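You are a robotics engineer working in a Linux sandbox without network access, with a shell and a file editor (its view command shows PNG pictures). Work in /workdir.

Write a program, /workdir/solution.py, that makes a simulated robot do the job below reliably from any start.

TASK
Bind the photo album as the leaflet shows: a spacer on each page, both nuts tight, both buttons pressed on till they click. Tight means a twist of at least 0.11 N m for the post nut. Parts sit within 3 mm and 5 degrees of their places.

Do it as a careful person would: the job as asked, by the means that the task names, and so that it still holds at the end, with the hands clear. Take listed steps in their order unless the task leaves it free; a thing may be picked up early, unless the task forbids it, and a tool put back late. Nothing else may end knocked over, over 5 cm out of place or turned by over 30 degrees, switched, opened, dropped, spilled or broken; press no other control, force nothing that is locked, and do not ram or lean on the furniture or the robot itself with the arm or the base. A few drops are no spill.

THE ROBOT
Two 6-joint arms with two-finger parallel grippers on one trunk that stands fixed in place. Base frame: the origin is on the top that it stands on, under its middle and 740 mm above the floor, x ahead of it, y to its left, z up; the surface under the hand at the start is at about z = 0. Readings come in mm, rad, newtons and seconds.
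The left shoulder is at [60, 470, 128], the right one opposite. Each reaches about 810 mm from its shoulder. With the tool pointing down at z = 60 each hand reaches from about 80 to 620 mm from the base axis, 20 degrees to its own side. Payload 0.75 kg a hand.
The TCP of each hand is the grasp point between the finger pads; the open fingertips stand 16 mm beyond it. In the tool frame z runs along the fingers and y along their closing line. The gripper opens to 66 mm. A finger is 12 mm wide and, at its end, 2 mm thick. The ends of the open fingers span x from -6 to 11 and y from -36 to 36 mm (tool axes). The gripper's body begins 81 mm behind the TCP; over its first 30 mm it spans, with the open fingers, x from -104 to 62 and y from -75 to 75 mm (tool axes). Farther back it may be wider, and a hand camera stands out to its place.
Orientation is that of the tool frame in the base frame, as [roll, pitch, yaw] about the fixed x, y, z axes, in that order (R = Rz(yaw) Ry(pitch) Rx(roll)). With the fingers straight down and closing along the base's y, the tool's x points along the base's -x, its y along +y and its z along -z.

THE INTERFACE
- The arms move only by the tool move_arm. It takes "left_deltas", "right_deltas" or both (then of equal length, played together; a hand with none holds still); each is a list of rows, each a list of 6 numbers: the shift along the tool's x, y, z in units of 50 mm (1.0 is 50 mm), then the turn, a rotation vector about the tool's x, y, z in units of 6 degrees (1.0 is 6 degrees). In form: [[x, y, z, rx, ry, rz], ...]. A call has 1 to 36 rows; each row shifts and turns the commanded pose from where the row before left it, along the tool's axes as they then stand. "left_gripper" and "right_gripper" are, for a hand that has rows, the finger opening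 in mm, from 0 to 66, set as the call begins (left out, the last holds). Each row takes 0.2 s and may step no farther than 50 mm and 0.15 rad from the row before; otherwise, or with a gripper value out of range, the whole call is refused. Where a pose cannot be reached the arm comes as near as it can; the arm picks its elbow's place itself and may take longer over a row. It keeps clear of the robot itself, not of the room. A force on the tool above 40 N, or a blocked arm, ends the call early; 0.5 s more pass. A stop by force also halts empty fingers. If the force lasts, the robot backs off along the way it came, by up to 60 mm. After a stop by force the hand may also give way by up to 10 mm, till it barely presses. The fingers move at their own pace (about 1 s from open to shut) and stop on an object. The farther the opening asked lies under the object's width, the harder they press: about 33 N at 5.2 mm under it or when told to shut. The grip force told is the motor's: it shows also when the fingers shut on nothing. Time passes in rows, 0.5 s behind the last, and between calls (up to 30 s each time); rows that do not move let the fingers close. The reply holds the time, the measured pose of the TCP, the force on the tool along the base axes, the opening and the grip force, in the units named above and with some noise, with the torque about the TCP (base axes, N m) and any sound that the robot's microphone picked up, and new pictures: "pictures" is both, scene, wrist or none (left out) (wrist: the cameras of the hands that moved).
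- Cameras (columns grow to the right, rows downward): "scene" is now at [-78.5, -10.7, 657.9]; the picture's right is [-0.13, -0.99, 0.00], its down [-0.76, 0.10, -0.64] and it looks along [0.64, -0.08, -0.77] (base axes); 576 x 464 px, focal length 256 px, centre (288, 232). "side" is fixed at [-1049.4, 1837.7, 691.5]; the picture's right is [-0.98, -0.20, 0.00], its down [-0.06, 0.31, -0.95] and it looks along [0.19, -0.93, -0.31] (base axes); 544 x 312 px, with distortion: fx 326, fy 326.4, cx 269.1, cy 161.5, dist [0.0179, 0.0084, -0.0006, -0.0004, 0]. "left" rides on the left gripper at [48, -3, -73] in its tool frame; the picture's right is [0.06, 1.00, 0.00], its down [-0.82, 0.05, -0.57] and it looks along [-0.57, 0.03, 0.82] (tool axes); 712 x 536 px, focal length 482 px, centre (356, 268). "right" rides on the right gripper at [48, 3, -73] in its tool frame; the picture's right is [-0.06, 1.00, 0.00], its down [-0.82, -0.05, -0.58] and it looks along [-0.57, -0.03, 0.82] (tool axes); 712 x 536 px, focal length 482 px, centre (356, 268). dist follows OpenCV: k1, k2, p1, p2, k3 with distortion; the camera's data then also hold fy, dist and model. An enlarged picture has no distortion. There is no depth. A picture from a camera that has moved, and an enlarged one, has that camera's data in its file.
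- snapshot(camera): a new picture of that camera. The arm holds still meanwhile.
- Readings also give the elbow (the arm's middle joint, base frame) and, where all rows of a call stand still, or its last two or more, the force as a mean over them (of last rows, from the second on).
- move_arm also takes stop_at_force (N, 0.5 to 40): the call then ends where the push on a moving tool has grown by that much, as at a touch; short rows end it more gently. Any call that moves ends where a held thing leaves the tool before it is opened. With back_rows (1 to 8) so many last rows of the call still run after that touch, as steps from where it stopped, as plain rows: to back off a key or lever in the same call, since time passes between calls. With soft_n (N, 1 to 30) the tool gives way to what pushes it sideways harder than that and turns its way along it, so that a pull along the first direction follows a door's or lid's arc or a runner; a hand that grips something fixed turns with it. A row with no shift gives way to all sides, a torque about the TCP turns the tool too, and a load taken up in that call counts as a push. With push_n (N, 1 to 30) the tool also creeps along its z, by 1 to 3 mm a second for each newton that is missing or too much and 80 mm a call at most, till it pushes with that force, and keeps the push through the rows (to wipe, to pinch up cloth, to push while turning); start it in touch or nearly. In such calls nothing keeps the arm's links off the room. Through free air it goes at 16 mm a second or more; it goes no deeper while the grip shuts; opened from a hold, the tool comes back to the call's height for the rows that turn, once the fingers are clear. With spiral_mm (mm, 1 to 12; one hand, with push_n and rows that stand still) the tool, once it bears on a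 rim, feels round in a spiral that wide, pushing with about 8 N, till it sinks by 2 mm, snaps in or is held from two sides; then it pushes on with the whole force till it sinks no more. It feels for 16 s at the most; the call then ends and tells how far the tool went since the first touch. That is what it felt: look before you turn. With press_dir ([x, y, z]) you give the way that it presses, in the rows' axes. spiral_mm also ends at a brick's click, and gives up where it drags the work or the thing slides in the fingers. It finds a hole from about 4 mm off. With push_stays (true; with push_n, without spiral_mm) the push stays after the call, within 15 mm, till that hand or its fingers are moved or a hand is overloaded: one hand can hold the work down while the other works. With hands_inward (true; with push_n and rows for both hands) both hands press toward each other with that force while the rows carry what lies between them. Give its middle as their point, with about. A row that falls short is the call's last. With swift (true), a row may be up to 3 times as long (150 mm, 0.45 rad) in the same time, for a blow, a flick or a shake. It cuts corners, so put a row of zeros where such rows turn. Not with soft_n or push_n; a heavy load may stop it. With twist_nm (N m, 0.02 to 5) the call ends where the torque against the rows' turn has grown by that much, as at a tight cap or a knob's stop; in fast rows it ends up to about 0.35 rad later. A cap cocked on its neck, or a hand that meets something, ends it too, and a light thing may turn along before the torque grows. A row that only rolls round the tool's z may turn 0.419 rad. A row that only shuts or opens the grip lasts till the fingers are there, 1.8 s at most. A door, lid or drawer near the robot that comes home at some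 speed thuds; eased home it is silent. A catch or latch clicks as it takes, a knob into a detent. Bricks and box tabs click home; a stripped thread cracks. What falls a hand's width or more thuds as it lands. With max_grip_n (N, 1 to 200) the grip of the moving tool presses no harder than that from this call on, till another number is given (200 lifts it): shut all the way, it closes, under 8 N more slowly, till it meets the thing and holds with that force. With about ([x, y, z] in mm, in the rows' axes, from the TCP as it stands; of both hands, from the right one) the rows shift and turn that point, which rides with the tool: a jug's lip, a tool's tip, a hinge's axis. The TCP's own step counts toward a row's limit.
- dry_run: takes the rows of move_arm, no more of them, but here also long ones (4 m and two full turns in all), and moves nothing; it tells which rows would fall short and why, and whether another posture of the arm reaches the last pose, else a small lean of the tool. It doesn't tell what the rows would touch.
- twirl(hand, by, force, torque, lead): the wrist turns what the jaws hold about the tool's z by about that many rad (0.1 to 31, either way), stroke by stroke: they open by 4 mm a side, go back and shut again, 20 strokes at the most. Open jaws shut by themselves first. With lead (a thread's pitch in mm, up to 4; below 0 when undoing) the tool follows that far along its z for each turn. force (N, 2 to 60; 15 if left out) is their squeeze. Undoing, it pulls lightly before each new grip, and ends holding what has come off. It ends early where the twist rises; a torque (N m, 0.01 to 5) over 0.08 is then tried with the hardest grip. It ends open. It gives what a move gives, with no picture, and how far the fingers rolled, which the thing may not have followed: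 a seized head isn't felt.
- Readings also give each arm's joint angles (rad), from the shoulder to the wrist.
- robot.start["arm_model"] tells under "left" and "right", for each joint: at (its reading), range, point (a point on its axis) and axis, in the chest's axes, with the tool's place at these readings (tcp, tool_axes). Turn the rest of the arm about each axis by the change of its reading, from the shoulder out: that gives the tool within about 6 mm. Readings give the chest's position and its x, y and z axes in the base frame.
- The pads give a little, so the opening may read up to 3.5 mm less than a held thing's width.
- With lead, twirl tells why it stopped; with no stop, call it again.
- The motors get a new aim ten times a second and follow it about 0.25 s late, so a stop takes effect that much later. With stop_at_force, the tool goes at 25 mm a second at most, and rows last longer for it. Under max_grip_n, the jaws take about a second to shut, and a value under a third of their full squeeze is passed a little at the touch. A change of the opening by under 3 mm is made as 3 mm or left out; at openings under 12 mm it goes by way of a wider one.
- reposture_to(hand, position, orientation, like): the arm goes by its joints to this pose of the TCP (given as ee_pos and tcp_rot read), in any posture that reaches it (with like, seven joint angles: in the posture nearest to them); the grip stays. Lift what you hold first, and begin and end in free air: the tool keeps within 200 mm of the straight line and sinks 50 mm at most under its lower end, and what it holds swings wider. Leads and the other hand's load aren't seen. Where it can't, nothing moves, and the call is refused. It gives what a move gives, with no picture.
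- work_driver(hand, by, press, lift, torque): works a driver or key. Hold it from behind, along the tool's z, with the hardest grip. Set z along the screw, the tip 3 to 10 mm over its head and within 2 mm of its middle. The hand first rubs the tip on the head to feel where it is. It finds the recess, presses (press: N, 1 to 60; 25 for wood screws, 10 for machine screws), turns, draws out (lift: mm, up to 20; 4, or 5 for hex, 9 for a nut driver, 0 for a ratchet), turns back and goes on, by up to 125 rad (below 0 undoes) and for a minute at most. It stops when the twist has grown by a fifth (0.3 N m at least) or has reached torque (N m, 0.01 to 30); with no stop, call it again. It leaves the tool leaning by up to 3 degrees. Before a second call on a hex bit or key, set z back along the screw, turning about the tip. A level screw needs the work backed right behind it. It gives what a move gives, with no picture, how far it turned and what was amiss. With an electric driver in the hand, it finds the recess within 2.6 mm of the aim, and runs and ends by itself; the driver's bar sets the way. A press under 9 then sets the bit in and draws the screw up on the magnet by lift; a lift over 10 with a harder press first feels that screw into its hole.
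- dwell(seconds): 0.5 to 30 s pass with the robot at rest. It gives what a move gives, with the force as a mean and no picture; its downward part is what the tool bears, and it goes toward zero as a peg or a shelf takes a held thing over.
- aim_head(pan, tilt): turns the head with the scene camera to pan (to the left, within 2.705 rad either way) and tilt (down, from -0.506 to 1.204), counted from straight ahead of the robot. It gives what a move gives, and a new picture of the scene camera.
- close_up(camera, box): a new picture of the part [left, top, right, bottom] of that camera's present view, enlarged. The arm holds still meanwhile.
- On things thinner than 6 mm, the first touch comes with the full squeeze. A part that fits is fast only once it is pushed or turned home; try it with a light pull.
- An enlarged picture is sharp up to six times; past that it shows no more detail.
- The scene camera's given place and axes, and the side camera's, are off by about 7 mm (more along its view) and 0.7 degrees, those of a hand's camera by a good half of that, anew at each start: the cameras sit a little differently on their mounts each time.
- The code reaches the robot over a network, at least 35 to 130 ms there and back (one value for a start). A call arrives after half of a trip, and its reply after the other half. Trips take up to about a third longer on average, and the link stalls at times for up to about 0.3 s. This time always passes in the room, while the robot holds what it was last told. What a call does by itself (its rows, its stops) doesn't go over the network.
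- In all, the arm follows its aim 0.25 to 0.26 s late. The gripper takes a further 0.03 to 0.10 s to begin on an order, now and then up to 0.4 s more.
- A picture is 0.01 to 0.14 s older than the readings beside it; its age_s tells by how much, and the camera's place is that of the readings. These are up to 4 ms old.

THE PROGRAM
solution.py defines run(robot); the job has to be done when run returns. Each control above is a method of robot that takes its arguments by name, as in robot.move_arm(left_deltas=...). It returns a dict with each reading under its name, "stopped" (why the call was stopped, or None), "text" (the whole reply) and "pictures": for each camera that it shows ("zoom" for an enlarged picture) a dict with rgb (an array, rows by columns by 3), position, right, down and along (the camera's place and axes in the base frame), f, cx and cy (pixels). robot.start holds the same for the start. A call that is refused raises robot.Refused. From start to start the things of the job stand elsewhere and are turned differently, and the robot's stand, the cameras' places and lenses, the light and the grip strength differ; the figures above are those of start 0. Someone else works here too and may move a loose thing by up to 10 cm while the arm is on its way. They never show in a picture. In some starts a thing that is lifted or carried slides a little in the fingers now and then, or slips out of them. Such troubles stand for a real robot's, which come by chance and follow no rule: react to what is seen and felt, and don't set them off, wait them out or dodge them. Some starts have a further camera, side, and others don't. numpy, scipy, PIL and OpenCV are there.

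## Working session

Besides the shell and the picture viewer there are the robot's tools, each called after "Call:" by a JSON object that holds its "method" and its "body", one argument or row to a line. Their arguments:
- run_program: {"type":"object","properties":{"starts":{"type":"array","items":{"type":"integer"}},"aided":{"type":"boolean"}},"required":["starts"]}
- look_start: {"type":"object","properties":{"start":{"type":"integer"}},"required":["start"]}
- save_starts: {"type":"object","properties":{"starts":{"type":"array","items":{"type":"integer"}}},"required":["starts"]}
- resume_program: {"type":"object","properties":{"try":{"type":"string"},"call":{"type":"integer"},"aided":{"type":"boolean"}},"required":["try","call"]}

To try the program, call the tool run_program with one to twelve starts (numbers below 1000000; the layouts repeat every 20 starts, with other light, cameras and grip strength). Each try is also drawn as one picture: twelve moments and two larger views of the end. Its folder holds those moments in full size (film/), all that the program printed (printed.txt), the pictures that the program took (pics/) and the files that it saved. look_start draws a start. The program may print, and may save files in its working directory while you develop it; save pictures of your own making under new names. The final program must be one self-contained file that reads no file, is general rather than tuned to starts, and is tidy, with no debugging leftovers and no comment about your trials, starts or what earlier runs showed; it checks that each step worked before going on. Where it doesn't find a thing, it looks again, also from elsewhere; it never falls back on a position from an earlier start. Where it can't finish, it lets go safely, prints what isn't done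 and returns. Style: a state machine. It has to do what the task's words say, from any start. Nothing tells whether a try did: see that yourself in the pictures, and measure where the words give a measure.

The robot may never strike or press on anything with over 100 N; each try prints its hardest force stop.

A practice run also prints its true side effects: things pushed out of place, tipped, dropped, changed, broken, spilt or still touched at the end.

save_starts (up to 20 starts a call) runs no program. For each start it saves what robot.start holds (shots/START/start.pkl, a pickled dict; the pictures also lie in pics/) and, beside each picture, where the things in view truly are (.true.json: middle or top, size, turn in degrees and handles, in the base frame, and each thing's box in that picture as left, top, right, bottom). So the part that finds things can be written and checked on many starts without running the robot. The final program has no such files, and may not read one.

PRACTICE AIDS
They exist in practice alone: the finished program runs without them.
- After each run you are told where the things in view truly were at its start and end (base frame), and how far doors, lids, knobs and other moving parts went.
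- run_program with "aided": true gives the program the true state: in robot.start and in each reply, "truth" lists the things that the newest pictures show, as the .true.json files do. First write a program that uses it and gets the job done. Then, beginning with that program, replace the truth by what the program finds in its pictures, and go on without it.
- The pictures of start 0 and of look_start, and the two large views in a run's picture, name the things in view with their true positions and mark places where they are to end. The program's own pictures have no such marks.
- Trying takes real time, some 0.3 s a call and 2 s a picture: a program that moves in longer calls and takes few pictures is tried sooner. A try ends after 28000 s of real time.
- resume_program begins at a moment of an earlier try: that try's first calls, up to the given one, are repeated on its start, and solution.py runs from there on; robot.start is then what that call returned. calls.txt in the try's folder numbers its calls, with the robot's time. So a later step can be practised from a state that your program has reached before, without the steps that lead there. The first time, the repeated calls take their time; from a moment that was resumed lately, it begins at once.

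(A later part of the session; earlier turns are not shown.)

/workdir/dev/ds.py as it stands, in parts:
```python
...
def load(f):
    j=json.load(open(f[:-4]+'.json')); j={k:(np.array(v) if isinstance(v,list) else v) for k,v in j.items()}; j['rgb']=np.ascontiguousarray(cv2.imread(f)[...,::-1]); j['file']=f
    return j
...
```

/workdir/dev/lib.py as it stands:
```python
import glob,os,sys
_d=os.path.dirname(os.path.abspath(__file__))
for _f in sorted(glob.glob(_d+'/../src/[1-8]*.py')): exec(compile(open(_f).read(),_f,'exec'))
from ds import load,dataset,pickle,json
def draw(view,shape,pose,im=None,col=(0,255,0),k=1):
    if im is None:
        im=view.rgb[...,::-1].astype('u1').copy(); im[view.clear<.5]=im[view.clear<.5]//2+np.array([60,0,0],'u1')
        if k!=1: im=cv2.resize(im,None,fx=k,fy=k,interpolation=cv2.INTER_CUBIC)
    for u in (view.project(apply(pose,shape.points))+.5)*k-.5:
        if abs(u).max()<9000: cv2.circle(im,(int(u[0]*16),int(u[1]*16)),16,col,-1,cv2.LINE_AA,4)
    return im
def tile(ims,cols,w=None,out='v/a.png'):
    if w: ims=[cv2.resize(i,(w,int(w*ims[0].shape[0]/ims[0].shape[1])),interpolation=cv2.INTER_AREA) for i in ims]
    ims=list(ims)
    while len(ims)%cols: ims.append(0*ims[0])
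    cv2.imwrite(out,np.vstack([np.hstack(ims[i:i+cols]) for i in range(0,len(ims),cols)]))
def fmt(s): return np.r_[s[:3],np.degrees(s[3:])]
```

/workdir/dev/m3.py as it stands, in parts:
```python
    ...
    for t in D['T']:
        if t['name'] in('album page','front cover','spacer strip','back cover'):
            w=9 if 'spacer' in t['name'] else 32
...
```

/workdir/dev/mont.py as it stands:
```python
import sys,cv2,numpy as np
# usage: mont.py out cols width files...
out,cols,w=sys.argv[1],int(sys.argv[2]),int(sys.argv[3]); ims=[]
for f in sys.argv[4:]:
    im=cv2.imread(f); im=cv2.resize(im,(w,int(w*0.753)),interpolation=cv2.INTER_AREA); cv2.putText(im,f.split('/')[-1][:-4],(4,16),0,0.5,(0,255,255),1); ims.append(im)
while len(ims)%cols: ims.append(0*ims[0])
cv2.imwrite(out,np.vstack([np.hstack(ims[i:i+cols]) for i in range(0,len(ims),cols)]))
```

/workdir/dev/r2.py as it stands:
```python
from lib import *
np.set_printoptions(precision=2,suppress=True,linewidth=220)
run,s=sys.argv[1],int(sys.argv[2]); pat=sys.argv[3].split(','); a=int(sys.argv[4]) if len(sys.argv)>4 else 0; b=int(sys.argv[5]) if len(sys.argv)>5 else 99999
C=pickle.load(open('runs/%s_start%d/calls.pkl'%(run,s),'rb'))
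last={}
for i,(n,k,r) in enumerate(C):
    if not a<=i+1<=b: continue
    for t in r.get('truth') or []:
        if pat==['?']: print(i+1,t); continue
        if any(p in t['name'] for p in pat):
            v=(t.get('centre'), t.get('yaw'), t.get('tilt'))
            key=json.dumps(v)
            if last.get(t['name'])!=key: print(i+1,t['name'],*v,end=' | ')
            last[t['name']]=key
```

View /workdir/v/a.png

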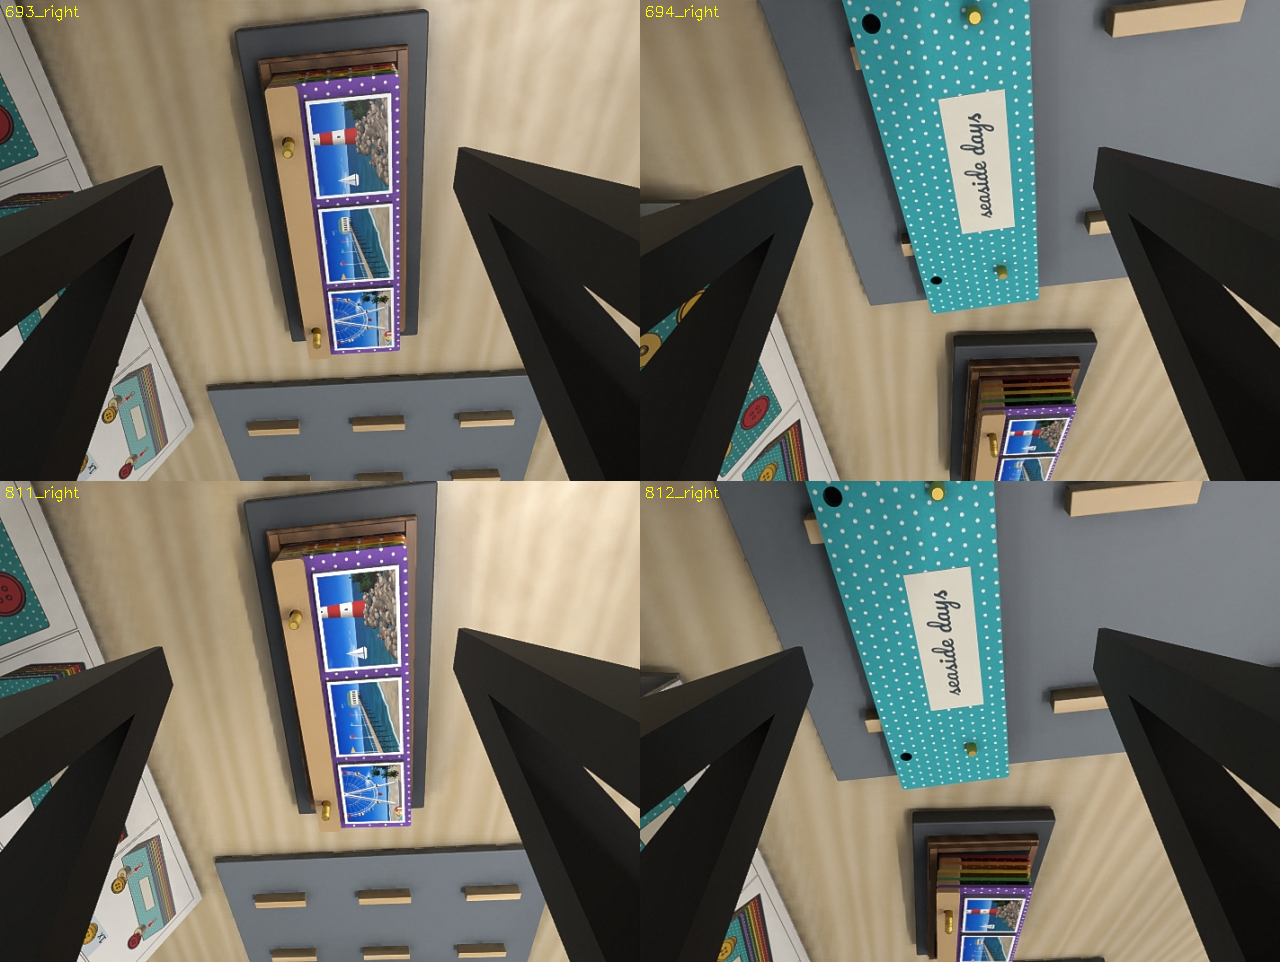

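```bash
cd /workdir && P=runs/023_start0/pics; ls $P | grep png | awk -F_ '$1>20 && $1<50' | tr '\n' ' '; python3 dev/mont.py v/a.png 2 700 $P/024_left.png $P/025_left.png $P/035_right.png $P/036_right.png 2>&1 | tail -1
```

```text
021_left.png 023_left.png 024_left.png 026_left.png 027_left.png 029_left.png 030_left.png 032_left.png 033_left.png 035_left.png 036_left.png 037_left.png 039_left.png 040_left.png 041_left.png 043_left.png 044_left.png 045_left.png 047_left.png 049_right.png 
```

```bash
cd /workdir && P=runs/023_start0/pics; python3 dev/mont.py v/a.png 2 700 $P/027_left.png $P/029_left.png $P/030_left.png $P/036_left.png 2>&1 | tail -1
```

```text
(no output)
```

View /workdir/v/a.png

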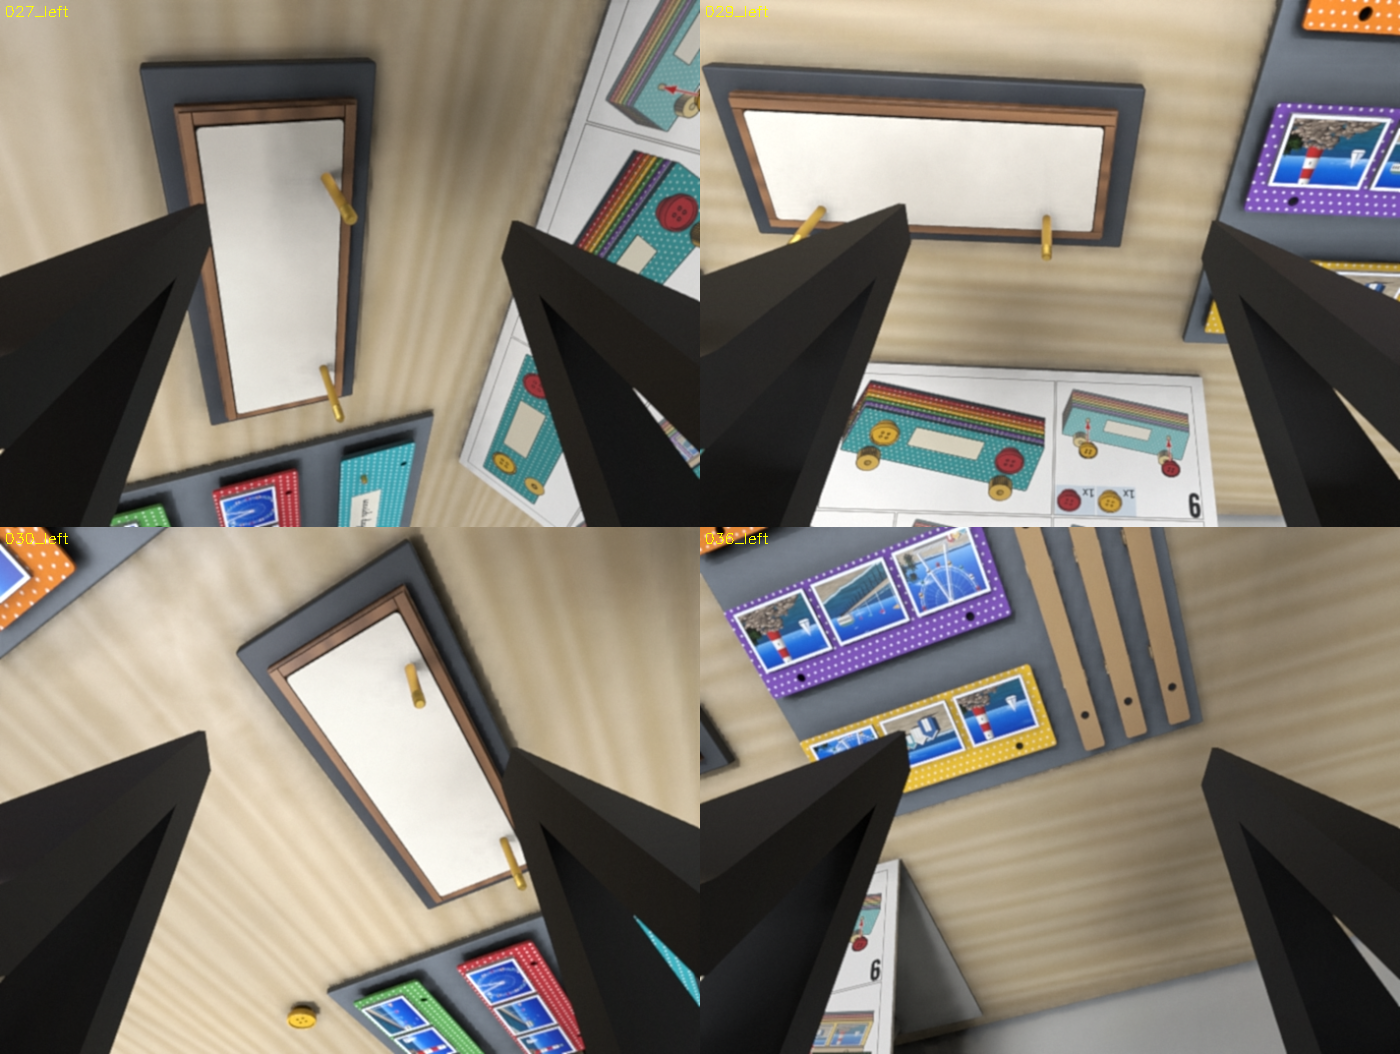

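```bash
cd /workdir && grep -v "reply\| push \|STALL\|above\|holes\|held" runs/023_start8/dbg.txt | tail -32 | cut -c1-190; python3 dev/r2.py 023 8 'spacer' 790 | sed 's/spacer strip//g; s/\.0//g' | tr '|' '\n' | grep -v "\[39[0-9], [12][0-9], " | tr '\n' '|' | cut -c1-1500
```

```text
[559] == PICK the spacer on the purple page clock 736.7
[565] down [ 0.95 -1.17 -1.02] False
[566] shut 13.2 14.3 [ 1.12 -1.95 -1.73]
[568] == THREAD the spacer on the purple page clock 746.2
[669] SETBACK it does not go on
[669] == RECOVER the spacer on the purple page clock 842.3
[670] == SET_DOWN the spacer on the purple page clock 843.3
[679] set [ 4.5  -1.86  5.45] True
[681] == LOCATE the spacer on the purple page clock 856.4
[683] examine the spacer on the purple page [430.08 420.22  20.45] -> 0.99 97 1.0 kraft [433.95 418.08  20.66] 0.12 0.11
[683] == PICK the spacer on the purple page clock 859.3
[690] down [ 1.7  -0.81 -1.97] False
[691] shut 15.6 26.5 [ 1.87  2.   -2.33]
[693] == THREAD the spacer on the purple page clock 869.7
[771] SETBACK it does not go on
[771] == RECOVER the spacer on the purple page clock 948.4
[772] == SET_DOWN the spacer on the purple page clock 949.3
[783] set [ 1.76 -1.4  -0.22] False
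[785] == LOCATE the spacer on the purple page clock 964.1
[786] examine the spacer on the purple page [433.95 418.08  20.66] -> 0.41 30 0.0 kraft [419.94 417.1   21.79] 2.64 -0.42
[790] examine the spacer on the purple page [435.45 413.58  19.5 ] -> 0.7 69 0.14 kraft [444.83 416.06 -12.67] 2.44 -0.8
[791] examine the spacer on the purple page [342.45 413.58  19.5 ] -> 0.3 22 0.0 kraft [355.42 417.33  -0.98] 0.94 -0.71
[792] examine the spacer on the purple page [435.45 413.58   5.  ] -> 0.58 57 0.19 kraft [446.   413.2  -14.39] 4.93 -1.01
[793] examine the spacer on the purple page [342.45 413.58   5.  ] -> 0.29 28 0.0 kraft [355.09 416.97  -4.73] 2.75 -0.72
[794] examine the spacer on the purple page [426.45 409.08  54.  ] -> 0.62 40 0.19 kraft [439.25 413.43 -11.83] 5.39 -1.2
[819] examine the spacer on the purple page [434.  413.5  19.5] -> 0.72 68 0.23 kraft [441.96 414.87   9.17] 9.57 -1.29
[820] examine the spacer on the purple page [411.5 212.5  19.5] -> 0.0 0 0.0 None [0. 0. 0.] 0.0 0.0
[821] examine the spacer on the purple page [341.  413.5  19.5] -> 0.31 17 0.08 kraft [353.18 415.36  15.77] 2.45 -0.11
[846] examine the spacer on the purple page [434.  413.5  19.5] -> 0.69 67 0.08 kraft [445.23 416.59  -0.91] 0.41 -0.71
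[847] examine the spacer on the purple page [410.  212.5  19.5] -> 0.0 0 0.0 None [0. 0. 0.] 0.0 0.0
[848] examine the spacer on the purple page [341.  413.5  19.5] -> 0.34 17 0.15 kraft [353.92 416.65  11.21] 0.58 -0.62
[848] == FINISH the spacer on the purple page clock 1115.2
790  [413, 427, 14] 2 48 | 791  [413, 427, 14] 2 48 | 792  [413, 427, 14] 2 48 | 793  [413, 427, 14] 2 48 | 794  [413, 427, 14] 2 48 | 795  [413, 427, 14] 2 48 | 796  [413, 427, 14] 2 48 | 797  [413, 427, 14] 2 48 | 798  [413, 427, 14] 2 48 | 799  [413, 427, 14] 2 48 | 800  [413, 427, 14] 2 48 | 801  [413, 427, 14] 2 48 | 802  [413, 427, 14] 2 48 | 803  [413, 427, 14] 2 48 | 804  [413, 427, 14] 2 48 | 805  [413, 427, 14] 2 48 | 806  [413, 427, 14] 2 48 | 807  [413, 427, 14] 2 48 | 808  [413, 427, 14] 2 48 | 809  [413, 427, 14] 2 48 | 810  [413, 427, 14] 2 48 | 811  [413, 427, 14] 2 48 | 812  [413, 427, 14] 2 48 | 813  [413, 427, 14] 2 48 | 814  [413, 427, 14] 2 48 | 815  [413, 427, 14] 2 48 | 816  [413, 427, 14] 2 48 | 817  [413, 427, 14] 2 48 | 818  [413, 427, 14] 2 48 | 819  [413, 427, 14] 2 48 | 820  [413, 427, 14] 2 48 | 821  [413, 427, 14] 2 48 | 822  [413, 427, 14] 2 48 | 823  [413, 427, 14] 2 48 | 824  [413, 427, 14] 2 48 | 825  [413, 427, 14] 2 48 | 826  [413, 427, 14] 2 48 | 827  [413, 427, 14] 2 48 | 828  [413, 427, 14] 2 48 | 829  [413, 427, 14] 2 48 | 830  [413, 427, 14] 2 48 | 831  [413, 427, 14] 2 48 | 832  [413, 427, 14] 2 48 | 833  [413, 427, 14] 2 48 | 834  [413, 427, 14] 2 48 | 835  [413, 427, 14] 2 48 | 836  [413, 427, 14] 2 48 | 837  [413, 427, 14] 2 48 | 838  [413, 427, 14] 2 48 | 839  [413, 427, 14] 2 48 | 840  [413, 427, 14] 2 48 | 841  [413, 427, 14] 2 48 | 842  [413, 427, 14] 2 48 | 843  [413, 427, 14] 2 48 | 844  [413, 427, 14] 2 48 | 845  [413, 427,
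```

```bash
cd /workdir && grep -v "reply\| push \|STALL\|above\|holes\|held" runs/023_start101/dbg.txt | awk '/== LOCATE the left nut/{c++} c>=1' | head -70 | cut -c1-190
```

```text
[537] == LOCATE the left nut clock 750.9
[541] examine the left nut [245. 447.  15.] -> 0.79 94 1.0 yellow [241.51 444.1   23.12] 1.61 -0.9
[541] == PICK the left nut clock 765.1
[542] grasp [0.08 0.07 0.07 0.12 0.16 0.17 0.15 0.1  0.06 0.04 0.03 0.03 0.04 0.08 0.15 0.18 0.18 0.16 0.12 0.43 0.43 0.46 0.61 0.61 0.64 0.82 0.82 0.85] 11 [206.26   0.  ]
[550] down [ 0.68 -0.52 -1.21] False
[551] shut 19.1 18.1 [-0.04 -0.74 -1.79]
[553] == THREAD the left nut clock 780.0
[555] cover 0.93 25 1.0 [-0.23 -0.34 -0.2   0.05 -0.1   0.19]
[565] == RUN_DOWN the left nut clock 794.4
[574]   regrip [ 0.28 -0.86 -1.29] False
[576]   turned -2.74 0.11 [-0.1, 0.02, 0.09] 18.4 33.6 [  0.66  -0.92 -10.71]
[584]   regrip [-0.68 -1.25  0.8 ] False
[586]   turned -2.73 0.11 [0.17, 0.12, 0.13] 18.6 32.5 [ 0.94 -1.6  -8.5 ]
[594]   regrip [1.28 0.43 0.32] False
[596]   turned -2.74 0.11 [-0.12, 0.05, 0.11] 18.8 33.0 [ 0.67 -0.81 -8.97]
[605]   regrip [ 0.59 -1.26  0.91] False
[607]   turned -2.73 0.11 [0.02, 0.17, 0.08] 18.8 33.0 [ 0.96 -0.89 -9.1 ]
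[616]   regrip [ 1.07 -1.3  -0.49] False
[618]   turned -2.72 0.11 [-0.16, 0.09, 0.11] 18.5 32.5 [ 1.33 -1.38 -9.19]
[627]   regrip [ 1.32 -1.48 -0.99] False
[629]   turned -2.74 0.11 [0.1, 0.2, 0.11] 18.5 33.3 [  1.19  -1.   -10.59]
[638]   regrip [ 2.33 -0.73 -0.88] False
[645]   regrip [ 0.73 -1.9   0.31] False
[653]   regrip [ 1.11 -2.15 -0.98] False
[660]   regrip [ 1.3  -1.18 -0.39] False
[661] SETBACK the fingers have not taken it
[661] == RECOVER the left nut clock 939.1
[663] == CHECK the left nut clock 941.5
[664] seat 0.0 0 0.0 None [  77.33 -349.39  -64.      0.      0.     89.37]
[665] seat 0.0 0 0.0 None [  77.33 -349.39  -64.      0.      0.     89.37]
[665] == LOCATE the left nut clock 950.0
[671] examine the left nut [403.52  89.19  15.  ] -> 0.35 47 0.44 green [395.86  92.98  14.64] 75.75 -2.09
[674] examine the left nut [390.52  76.19  15.  ] -> 0.43 44 0.44 kraft [372.12  84.26  29.96] 38.51 -11.47
[677] examine the left nut [380.52 103.19  64.  ] -> 0.91 149 1.0 yellow [382.67 101.88  61.74] 18.37 -0.19
[677] == PICK the left nut clock 987.1
[678] grasp [0.04 0.53 0.92 0.02 0.5  0.89] 3 [184.01  18.37]
[685] down [ 1.2  -0.56  1.03] False
[686] shut 19.1 18.6 [ 0.76 -0.35 -0.25]
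[688] == THREAD the left nut clock 999.2
[690] SETBACK it is not seen in the fingers
[690] == RECOVER the left nut clock 1004.0
[691] == SET_DOWN the left nut clock 1005.2
[692] spot [0.5  0.57 0.63 0.45 0.4  0.63 0.5  0.35 0.76 0.61 0.4  0.8 ] [157.18 -25.     0.  ]
[695] set [10.51  2.97 28.71] True
[698] == LOCATE the left nut clock 1016.6
[703] examine the left nut [157.18 -25.    13.  ] -> 0.29 57 0.42 teal [171.85 -30.37   5.75] 77.65 -32.95
[711] examine the left nut [185.  -6.  15.] -> 0.51 73 0.66 green [182.35 -30.27  18.61] 41.78 -16.7
[715] examine the left nut [161.  -1.  15.] -> 0.44 59 0.62 kraft [168.81 -14.2   17.84] 43.48 2.19
[719] examine the left nut [162. -20.  64.] -> 0.9 104 1.0 kraft [168.18 -16.11  47.31] 1.85 0.83
[719] == PICK the left nut clock 1078.6
[720] grasp [0.61 0.6  0.59 0.52 0.46 0.37 0.41 0.47 0.53 0.56 0.57 0.57 0.57 0.54 0.48 0.43 0.39 0.48 0.55 0.95 0.95 0.9  1.13 1.14 1.08 1.34 1.35 1.29] 5 [33.79  0.  ]
[729] down [-0.05 -1.81 -1.36] False
[730] shut 19.2 15.5 [ 0.07 -0.67 -2.6 ]
[732] == THREAD the left nut clock 1096.2
[734] cover 0.2 16 0.16 [ 1.41  0.98 -0.74  0.06  0.57 -0.25]
[746] == RUN_DOWN the left nut clock 1110.3
[757]   regrip [-0.58 -2.33  2.31] True
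[768]   regrip [-0.29 -1.94  2.34] True
[777]   regrip [-2.27 -2.84  0.3 ] False
[786]   regrip [-1.69 -2.79 -0.19] False
[789] SETBACK the fingers do not come down beside it
[789] == RECOVER the left nut clock 1149.9
[790] == CHECK the left nut clock 1151.3
[791] seat 0.71 44 0.81 yellow [-2.87  0.89  4.63 -0.95 -0.27  0.  ]
[791] == RUN_DOWN the left nut clock 1158.6
[802]   regrip [-3.44 -3.41 -1.76] True
[810]   regrip [-1.72 -3.95 -1.68] False
[819]   regrip [-0.72 -2.31  1.5 ] False
[827]   regrip [-1.18 -2.15  0.92] False
[829] SETBACK the fingers do not come down beside it
```

```bash
cd /workdir && cat > dev/r13.py <<'E'
import pickle,sys,numpy as np
np.set_printoptions(precision=1,suppress=True,linewidth=220)
run,s,hand,a,b=sys.argv[1],int(sys.argv[2]),sys.argv[3],int(sys.argv[4]),int(sys.argv[5]); names=sys.argv[6].split(',') if len(sys.argv)>6 else []
C=pickle.load(open('runs/%s_start%d/calls.pkl'%(run,s),'rb'))
for i,(n,k,r) in enumerate(C):
    if a<=i+1<=b and hand+'_ee_pos' in r:
        rows=np.array(k.get(hand+'_deltas',np.zeros((0,6))))
        o={x.replace(hand+'_',''):(round(y,1) if isinstance(y,float) else y) for x,y in k.items() if 'deltas' not in x}
        tr=[(t['name'][:6],*[int(v) for v in t['centre']],int(t['yaw']),t['tilt']) for t in r.get('truth') or [] if any(x in t['name'] for x in names)]
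        print(i+1,len(rows),rows.sum(0)*np.repeat([50,6],3),o,'->',r[hand+'_ee_pos'],'F',r[hand+'_wrist_force'],'w',r[hand+'_gripper_width'],r[hand+'_gripper_force'],(r.get('stopped') or '')[:50],*tr)
E
python3 dev/r13.py 023 101 left 626 648 back,nut | cut -c1-290
```

```text
626 1 [-0.9 -0.3  3.1  0.1 -0.  -0. ] {} -> [346.3, 78.0, 75.6] F [0.2, -1.4, 3.3] w 32.5 0.1  ('post n', 348, 80, 58, 152, 0) ('post n', 34, 226, 7, 50, 0) ('back c', 326, 20, 39, -90, 0)
627 1 [-1.2 -0.2  3.2  0.1 -0.  -0. ] {} -> [346.3, 79.2, 72.4] F [0.2, -1.5, 2.2] w 32.5 0.0  ('post n', 348, 80, 58, 152, 0) ('post n', 34, 226, 7, 50, 0) ('back c', 326, 20, 39, -90, 0)
628 4 [0. 0. 0. 0. 0. 0.] {'gripper': 0.0} -> [345.9, 79.5, 71.6] F [2.1, -2.9, 3.9] w 18.5 32.8  ('post n', 348, 80, 58, 152, 0) ('post n', 34, 226, 7, 50, 0) ('back c', 326, 20, 39, -90, 0)
629 19 [  0.    0.    0.    0.    0.  316.7] {'twist_nm': 0.1, 'push_n': 3, 'about': [np.float64(2.5), 0, 0]} -> [344.7, 78.4, 70.3] F [3.1, -5.4, 6.1] w 18.5 33.3  ('post n', 348, 80, 58, -165, 0) ('post n', 34, 226, 7, 50, 0) ('back c', 326, 20, 39, -90, 0)
630 3 [ -2.   -0.7 -14.8   0.    0.    0. ] {'gripper': 33.0} -> [341.8, 83.0, 72.9] F [1.7, -2.5, -2.6] w 32.5 0.1  ('post n', 348, 80, 58, -165, 0) ('post n', 34, 226, 7, 50, 0) ('back c', 326, 20, 39, -90, 0)
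631 1 [-1.1 -0.4 -7.9  0.   0.   0. ] {} -> [340.1, 85.6, 78.5] F [1.1, -0.8, -3.9] w 32.5 0.0  ('post n', 348, 80, 58, -165, 0) ('post n', 34, 226, 7, 50, 0) ('back c', 326, 20, 39, -90, 0)
632 14 [   0.     0.     0.     0.     0.  -317.8] {} -> [344.5, 84.2, 86.7] F [2.2, -3.9, 0.1] w 32.5 0.0  ('post n', 379, 101, 56, 27, 20) ('post n', 34, 226, 7, 50, 0)
633 1 [ 8.7 -2.5 -2.7  0.4 -0.1  0.3] {} -> [347.5, 80.7, 92.6] F [-4.9, 6.6, -0.7] w 32.5 0.1  ('post n', 379, 101, 56, 27, 20) ('post n', 34, 226, 7, 50, 0)
634 2 [ 0.5  2.1  7.1 -0.6  0.2  0.1] {} -> [348.4, 77.7, 89.3] F [-0.6, 1.3, 0.8] w 32.5 0.1  ('post n', 379, 101, 56, 27, 20) ('post n', 34, 226, 7, 50, 0)
635 2 [-0.9  1.2  6.6 -0.3  0.1  0.1] {} -> [348.4, 77.1, 83.9] F [1.0, -1.0, 2.8] w 32.5 0.0  ('post n', 379, 101, 56, 27, 20) ('post n', 34, 226, 7, 50, 0)
636 1 [-1.6  1.1  4.5 -0.2  0.1  0.1] {} -> [346.1, 77.4, 78.5] F [1.1, -2.6, 1.5] w 32.5 0.0  ('post n', 379, 101, 56, 27, 20) ('post n', 34, 226, 7, 50, 0)
637 1 [-1.5 -0.7  3.2  0.3 -0.1 -0.1] {} -> [345.7, 77.6, 75.5] F [0.5, -1.4, 1.5] w 32.5 0.0  ('post n', 379, 101, 56, 27, 20) ('post n', 34, 226, 7, 50, 0)
638 1 [-1.4 -0.9  3.2  0.3 -0.1 -0.1] {} -> [347.2, 79.9, 72.5] F [1.3, -0.6, 2.1] w 32.5 0.1  ('post n', 379, 101, 56, 27, 20) ('post n', 34, 226, 7, 50, 0)
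639 2 [ -2.1   0.9 -14.8   0.    0.    0. ] {} -> [343.6, 84.4, 72.8] F [3.8, -3.5, -2.1] w 32.5 0.0  ('post n', 379, 101, 56, 27, 20) ('post n', 34, 226, 7, 50, 0)
640 1 [-1.1  0.5 -7.9  0.   0.   0. ] {} -> [341.5, 87.0, 79.1] F [0.8, -2.1, -3.2] w 32.5 0.0  ('post n', 379, 101, 56, 27, 20) ('post n', 34, 226, 7, 50, 0) ('back c', 380, 164, 35, 103, 20)
641 1 [ 9.6 -1.  -2.2  0.3  0.1  0.1] {} -> [346.5, 79.3, 92.8] F [-4.4, 7.5, -1.0] w 32.5 0.0  ('post n', 379, 101, 56, 27, 20) ('post n', 34, 226, 7, 50, 0)
642 2 [-0.5  0.7  7.2 -0.1  0.1  0. ] {} -> [347.6, 75.8, 90.2] F [0.1, 0.8, 1.1] w 32.5 0.2  ('post n', 379, 101, 56, 27, 20) ('post n', 34, 226, 7, 50, 0)
643 2 [-1.8  0.   7.1  0.1 -0.  -0.1] {} -> [347.8, 75.8, 83.7] F [0.6, 0.3, 2.0] w 32.5 0.0  ('post n', 379, 101, 56, 27, 20) ('post n', 34, 226, 7, 50, 0)
644 1 [-2.2  0.3  4.5  0.1 -0.  -0.1] {} -> [346.7, 77.1, 78.2] F [1.2, -1.3, 2.9] w 32.5 0.0  ('post n', 379, 101, 56, 27, 20) ('post n', 34, 226, 7, 50, 0)
645 1 [-1.6  0.   3.3  0.1 -0.  -0.1] {} -> [345.5, 78.7, 73.7] F [0.2, -1.8, 2.1] w 32.5 0.1  ('post n', 379, 101, 56, 27, 20) ('post n', 34, 226, 7, 50, 0)
646 2 [ -2.3   0.8 -14.8   0.    0.    0. ] {} -> [342.0, 83.3, 77.1] F [3.7, -5.4, -2.2] w 32.5 0.1  ('post n', 379, 101, 56, 27, 20) ('post n', 34, 226, 7, 50, 0)
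647 1 [-1.2  0.4 -7.9  0.   0.   0. ] {} -> [340.2, 85.8, 83.6] F [2.6, -3.6, -2.6] w 32.5 0.0  ('post n', 379, 101, 56, 27, 20) ('post n', 34, 226, 7, 50, 0)
648 1 [ 7.8 -4.8  2.2 -0.4 -0.3 -0.1] {} -> [345.9, 79.1, 92.3] F [-5.3, 6.7, -2.0] w 32.5 0.1  ('post n', 379, 101, 56, 27, 20) ('post n', 34, 226, 7, 50, 0)
```

```bash
cd /workdir && cat > dev/r14.py <<'E'
import pickle,sys,numpy as np,glob
np.set_printoptions(precision=0,suppress=True,linewidth=220)
for d in sorted(glob.glob('runs/%s_start*'%sys.argv[1])):
    try: C=pickle.load(open(d+'/calls.pkl','rb'))
    except Exception as e: continue
    known={}; print(d); names=set()
    for i,(n,k,r) in enumerate(C):
        if 'left_ee_pos' not in r: continue
        hands=[np.array(r[h+'_ee_pos']) for h in('left','right')]
        for t in r.get('truth') or []:
            c=np.array(t['centre']); L=known.setdefault(t['name'],[]); names.add(t['name'])
            near=min(np.linalg.norm(h-c) for h in hands)
            if not L or min(np.linalg.norm(c-x) for x in L)>8:
                if i>46 and near>100 : print('  call',i+1,t['name'],c,t['yaw'],t['tilt'],'hand dist %.0f'%near,'clock',r['clock'])
                L.append(c)
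    print('  ',names)
E
python3 dev/r14.py 023 | cut -c1-260
```

```text
runs/023_start0
  call 113 album page [319. 164.  19.] -92.0 18 hand dist 113 clock 236.3
   {'left page board', 'front cover', 'post nut', 'back cover', 'right page board', 'snap button', 'spacer strip', 'album page'}
runs/023_start101
  call 632 album page [375. 163.  22.] 102.0 20 hand dist 106 clock 913.2
  call 632 album page [380. 163.  31.] 103.0 20 hand dist 103 clock 913.2
  call 632 binding cradle [325.  20.  10.] -90.0 0 hand dist 102 clock 913.2
  call 694 snap button [ 272. -388.   13.] -82.0 0 hand dist 181 clock 1011.2
  call 718 right page board [ 325. -289.    8.] -82.0 0 hand dist 204 clock 1076.1
  call 913 post nut [419.  46.   7.] -24.0 180 hand dist 108 clock 1365.9
   {'left page board', 'front cover', 'post nut', 'back cover', 'right page board', 'snap button', 'binding cradle', 'spacer strip', 'album page'}
runs/023_start106
   {'left page board', 'front cover', 'post nut', 'back cover', 'right page board', 'snap button', 'spacer strip', 'album page'}
runs/023_start11
   {'left page board', 'front cover', 'post nut', 'back cover', 'right page board', 'snap button', 'spacer strip', 'album page'}
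runs/023_start15
  call 150 eyelet tin [ 265. -575.   15.] -84.0 0 hand dist 149 clock 282.8
  call 566 binding cradle [375. -30.  10.] -90.0 0 hand dist 169 clock 934.9
   {'left page board', 'eyelet tin', 'front cover', 'post nut', 'back cover', 'right page board', 'snap button', 'binding cradle', 'spacer strip', 'album page'}
runs/023_start17
   {'left page board', 'front cover', 'post nut', 'back cover', 'right page board', 'snap button', 'spacer strip', 'album page'}
runs/023_start3
   {'left page board', 'eyelet tin', 'front cover', 'post nut', 'back cover', 'right page board', 'snap button', 'spacer strip', 'album page'}
runs/023_start8
  call 692 post nut [208. 279.  10.] 91.0 90 hand dist 213 clock 868.5
  call 692 left page board [359. 306.  19.] -88.0 4 hand dist 123 clock 868.5
  call 693 post nut [301. 459.  18.] -84.0 65 hand dist 112 clock 869.7
  call 693 left page board [370. 319.   8.] -90.0 0 hand dist 147 clock 869.7
  call 694 post nut [300. 468.   8.] -85.0 15 hand dist 425 clock 873.5
   {'left page board', 'eyelet tin', 'front cover', 'post nut', 'back cover', 'right page board', 'snap button', 'spacer strip', 'album page'}
```

```bash
cd /workdir && ls shots/0 shots/0/pics | head -20; cat > dev/r15.py <<'E'
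import pickle,sys,numpy as np,glob,json
np.set_printoptions(precision=0,suppress=True,linewidth=220)
for d in sorted(glob.glob('runs/%s_start*'%sys.argv[1])):
    try: C=pickle.load(open(d+'/calls.pkl','rb'))
    except Exception as e: continue
    s=int(d.split('start')[1]); known={}; print(d)
    for s0 in (s%20,s%20+20):
      for f in glob.glob('shots/%d/pics/*.true.json'%s0):
        J=json.load(open(f)); J=J if isinstance(J,list) else J.get('things',J.get('truth'))
        for t in J: known.setdefault(t['name'],[]).append(np.array(t['centre']))
    for i,(n,k,r) in enumerate(C[:int(sys.argv[2])]):
        if not isinstance(r,dict) or 'left_ee_pos' not in r: continue
        hands=[np.array(r[h+'_ee_pos']) for h in('left','right')]
        for t in r.get('truth') or []:
            c=np.array(t['centre']); L=known.setdefault(t['name'],[])
            near=min(np.linalg.norm(h-c) for h in hands)
            if not L or min(np.linalg.norm(c-x) for x in L)>6:
                if near>75: print('  call',i+1,t['name'],c,t['yaw'],t['tilt'],'hand dist %.0f'%near,'clock',r['clock'])
                L.append(c)
E
python3 dev/r15.py 023 60 | cut -c1-200;  python3 dev/r15.py 021 200 | cut -c1-200; python3 dev/r15.py 013 60 | cut -c1-200
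```

```text
shots/0:
pics
start.pkl

shots/0/pics:
000_left.json
000_left.png
000_left.true.json
000_right.json
000_right.png
000_right.true.json
000_scene.json
000_scene.png
000_scene.true.json
000_side.json
000_side.png
000_side.true.json
runs/023_start0
  call 1 left page board [360. 270.   8.] -90.0 0 hand dist 222 clock 2.9
  call 2 right page board [ 353. -327.    8.] -89.0 0 hand dist 211 clock 4.5
runs/023_start101
  call 1 left page board [314. 345.   8.] -90.0 0 hand dist 194 clock 2.5
  call 23 right page board [ 309. -253.    8.] -87.0 0 hand dist 213 clock 85.1
runs/023_start106
  call 1 left page board [310. 320.   8.] -90.0 0 hand dist 192 clock 2.7
  call 23 right page board [ 308. -306.    8.] -86.0 0 hand dist 193 clock 83.4
runs/023_start11
  call 1 left page board [365. 272.   8.] -91.0 0 hand dist 225 clock 2.7
  call 2 right page board [ 354. -339.    8.] -92.0 0 hand dist 212 clock 4.6
runs/023_start15
  call 1 left page board [368. 273.   8.] -90.0 0 hand dist 225 clock 2.7
  call 2 right page board [ 328. -356.    8.] -98.0 0 hand dist 201 clock 4.4
runs/023_start17
  call 1 left page board [360. 270.   8.] -90.0 0 hand dist 223 clock 2.7
  call 2 right page board [ 353. -332.    8.] -93.0 0 hand dist 210 clock 4.6
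runs/023_start3
  call 1 left page board [360. 270.   8.] -90.0 0 hand dist 222 clock 2.6
  call 2 right page board [ 349. -327.    8.] -82.0 0 hand dist 209 clock 4.4
  call 45 eyelet tin [ 265. -575.   15.] -84.0 0 hand dist 229 clock 133.5
runs/023_start8
  call 1 left page board [363. 310.   8.] -89.0 0 hand dist 217 clock 2.2
  call 14 right page board [ 352. -283.    8.] -87.0 0 hand dist 206 clock 48.1
  call 46 eyelet tin [ 265. -525.   15.] -84.0 0 hand dist 225 clock 133.7
runs/021_start11
  call 2 left page board [365. 272.   8.] -91.0 0 hand dist 226 clock 3.5
  call 4 right page board [ 354. -339.    8.] -92.0 0 hand dist 211 clock 6.3
  call 68 eyelet tin [ 265. -575.   15.] -84.0 0 hand dist 188 clock 211.1
runs/021_start13
  call 2 left page board [366. 263.   8.] -90.0 0 hand dist 228 clock 3.5
  call 4 right page board [ 349. -302.    8.] -91.0 0 hand dist 209 clock 5.9
  call 60 eyelet tin [ 265. -575.   15.] -84.0 0 hand dist 228 clock 184.7
runs/021_start15
  call 2 left page board [368. 273.   8.] -90.0 0 hand dist 227 clock 3.6
  call 4 right page board [ 328. -356.    8.] -98.0 0 hand dist 200 clock 6.1
runs/021_start17
  call 2 left page board [360. 270.   8.] -90.0 0 hand dist 223 clock 3.5
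  call 4 right page board [ 353. -332.    8.] -93.0 0 hand dist 211 clock 5.9
  call 68 eyelet tin [ 265. -575.   15.] -84.0 0 hand dist 195 clock 206.4
runs/021_start3
  call 2 left page board [360. 270.   8.] -90.0 0 hand dist 223 clock 3.2
  call 4 right page board [ 349. -327.    8.] -82.0 0 hand dist 208 clock 5.8
  call 60 eyelet tin [ 265. -575.   15.] -84.0 0 hand dist 224 clock 188.2
runs/021_start8
  call 2 left page board [363. 310.   8.] -89.0 0 hand dist 217 clock 3.0
  call 15 right page board [ 352. -283.    8.] -87.0 0 hand dist 215 clock 45.9
  call 60 eyelet tin [ 265. -525.   15.] -84.0 0 hand dist 223 clock 183.7
runs/013_start1
  call 2 left page board [314. 345.   8.] -90.0 0 hand dist 195 clock 3.1
  call 28 right page board [ 309. -253.    8.] -87.0 0 hand dist 94 clock 86.0
runs/013_start18
  call 2 left page board [360. 270.   8.] -90.0 0 hand dist 219 clock 3.8
runs/013_start8
  call 2 left page board [363. 310.   8.] -89.0 0 hand dist 217 clock 3.0
  call 16 right page board [ 352. -283.    8.] -87.0 0 hand dist 215 clock 41.9
```

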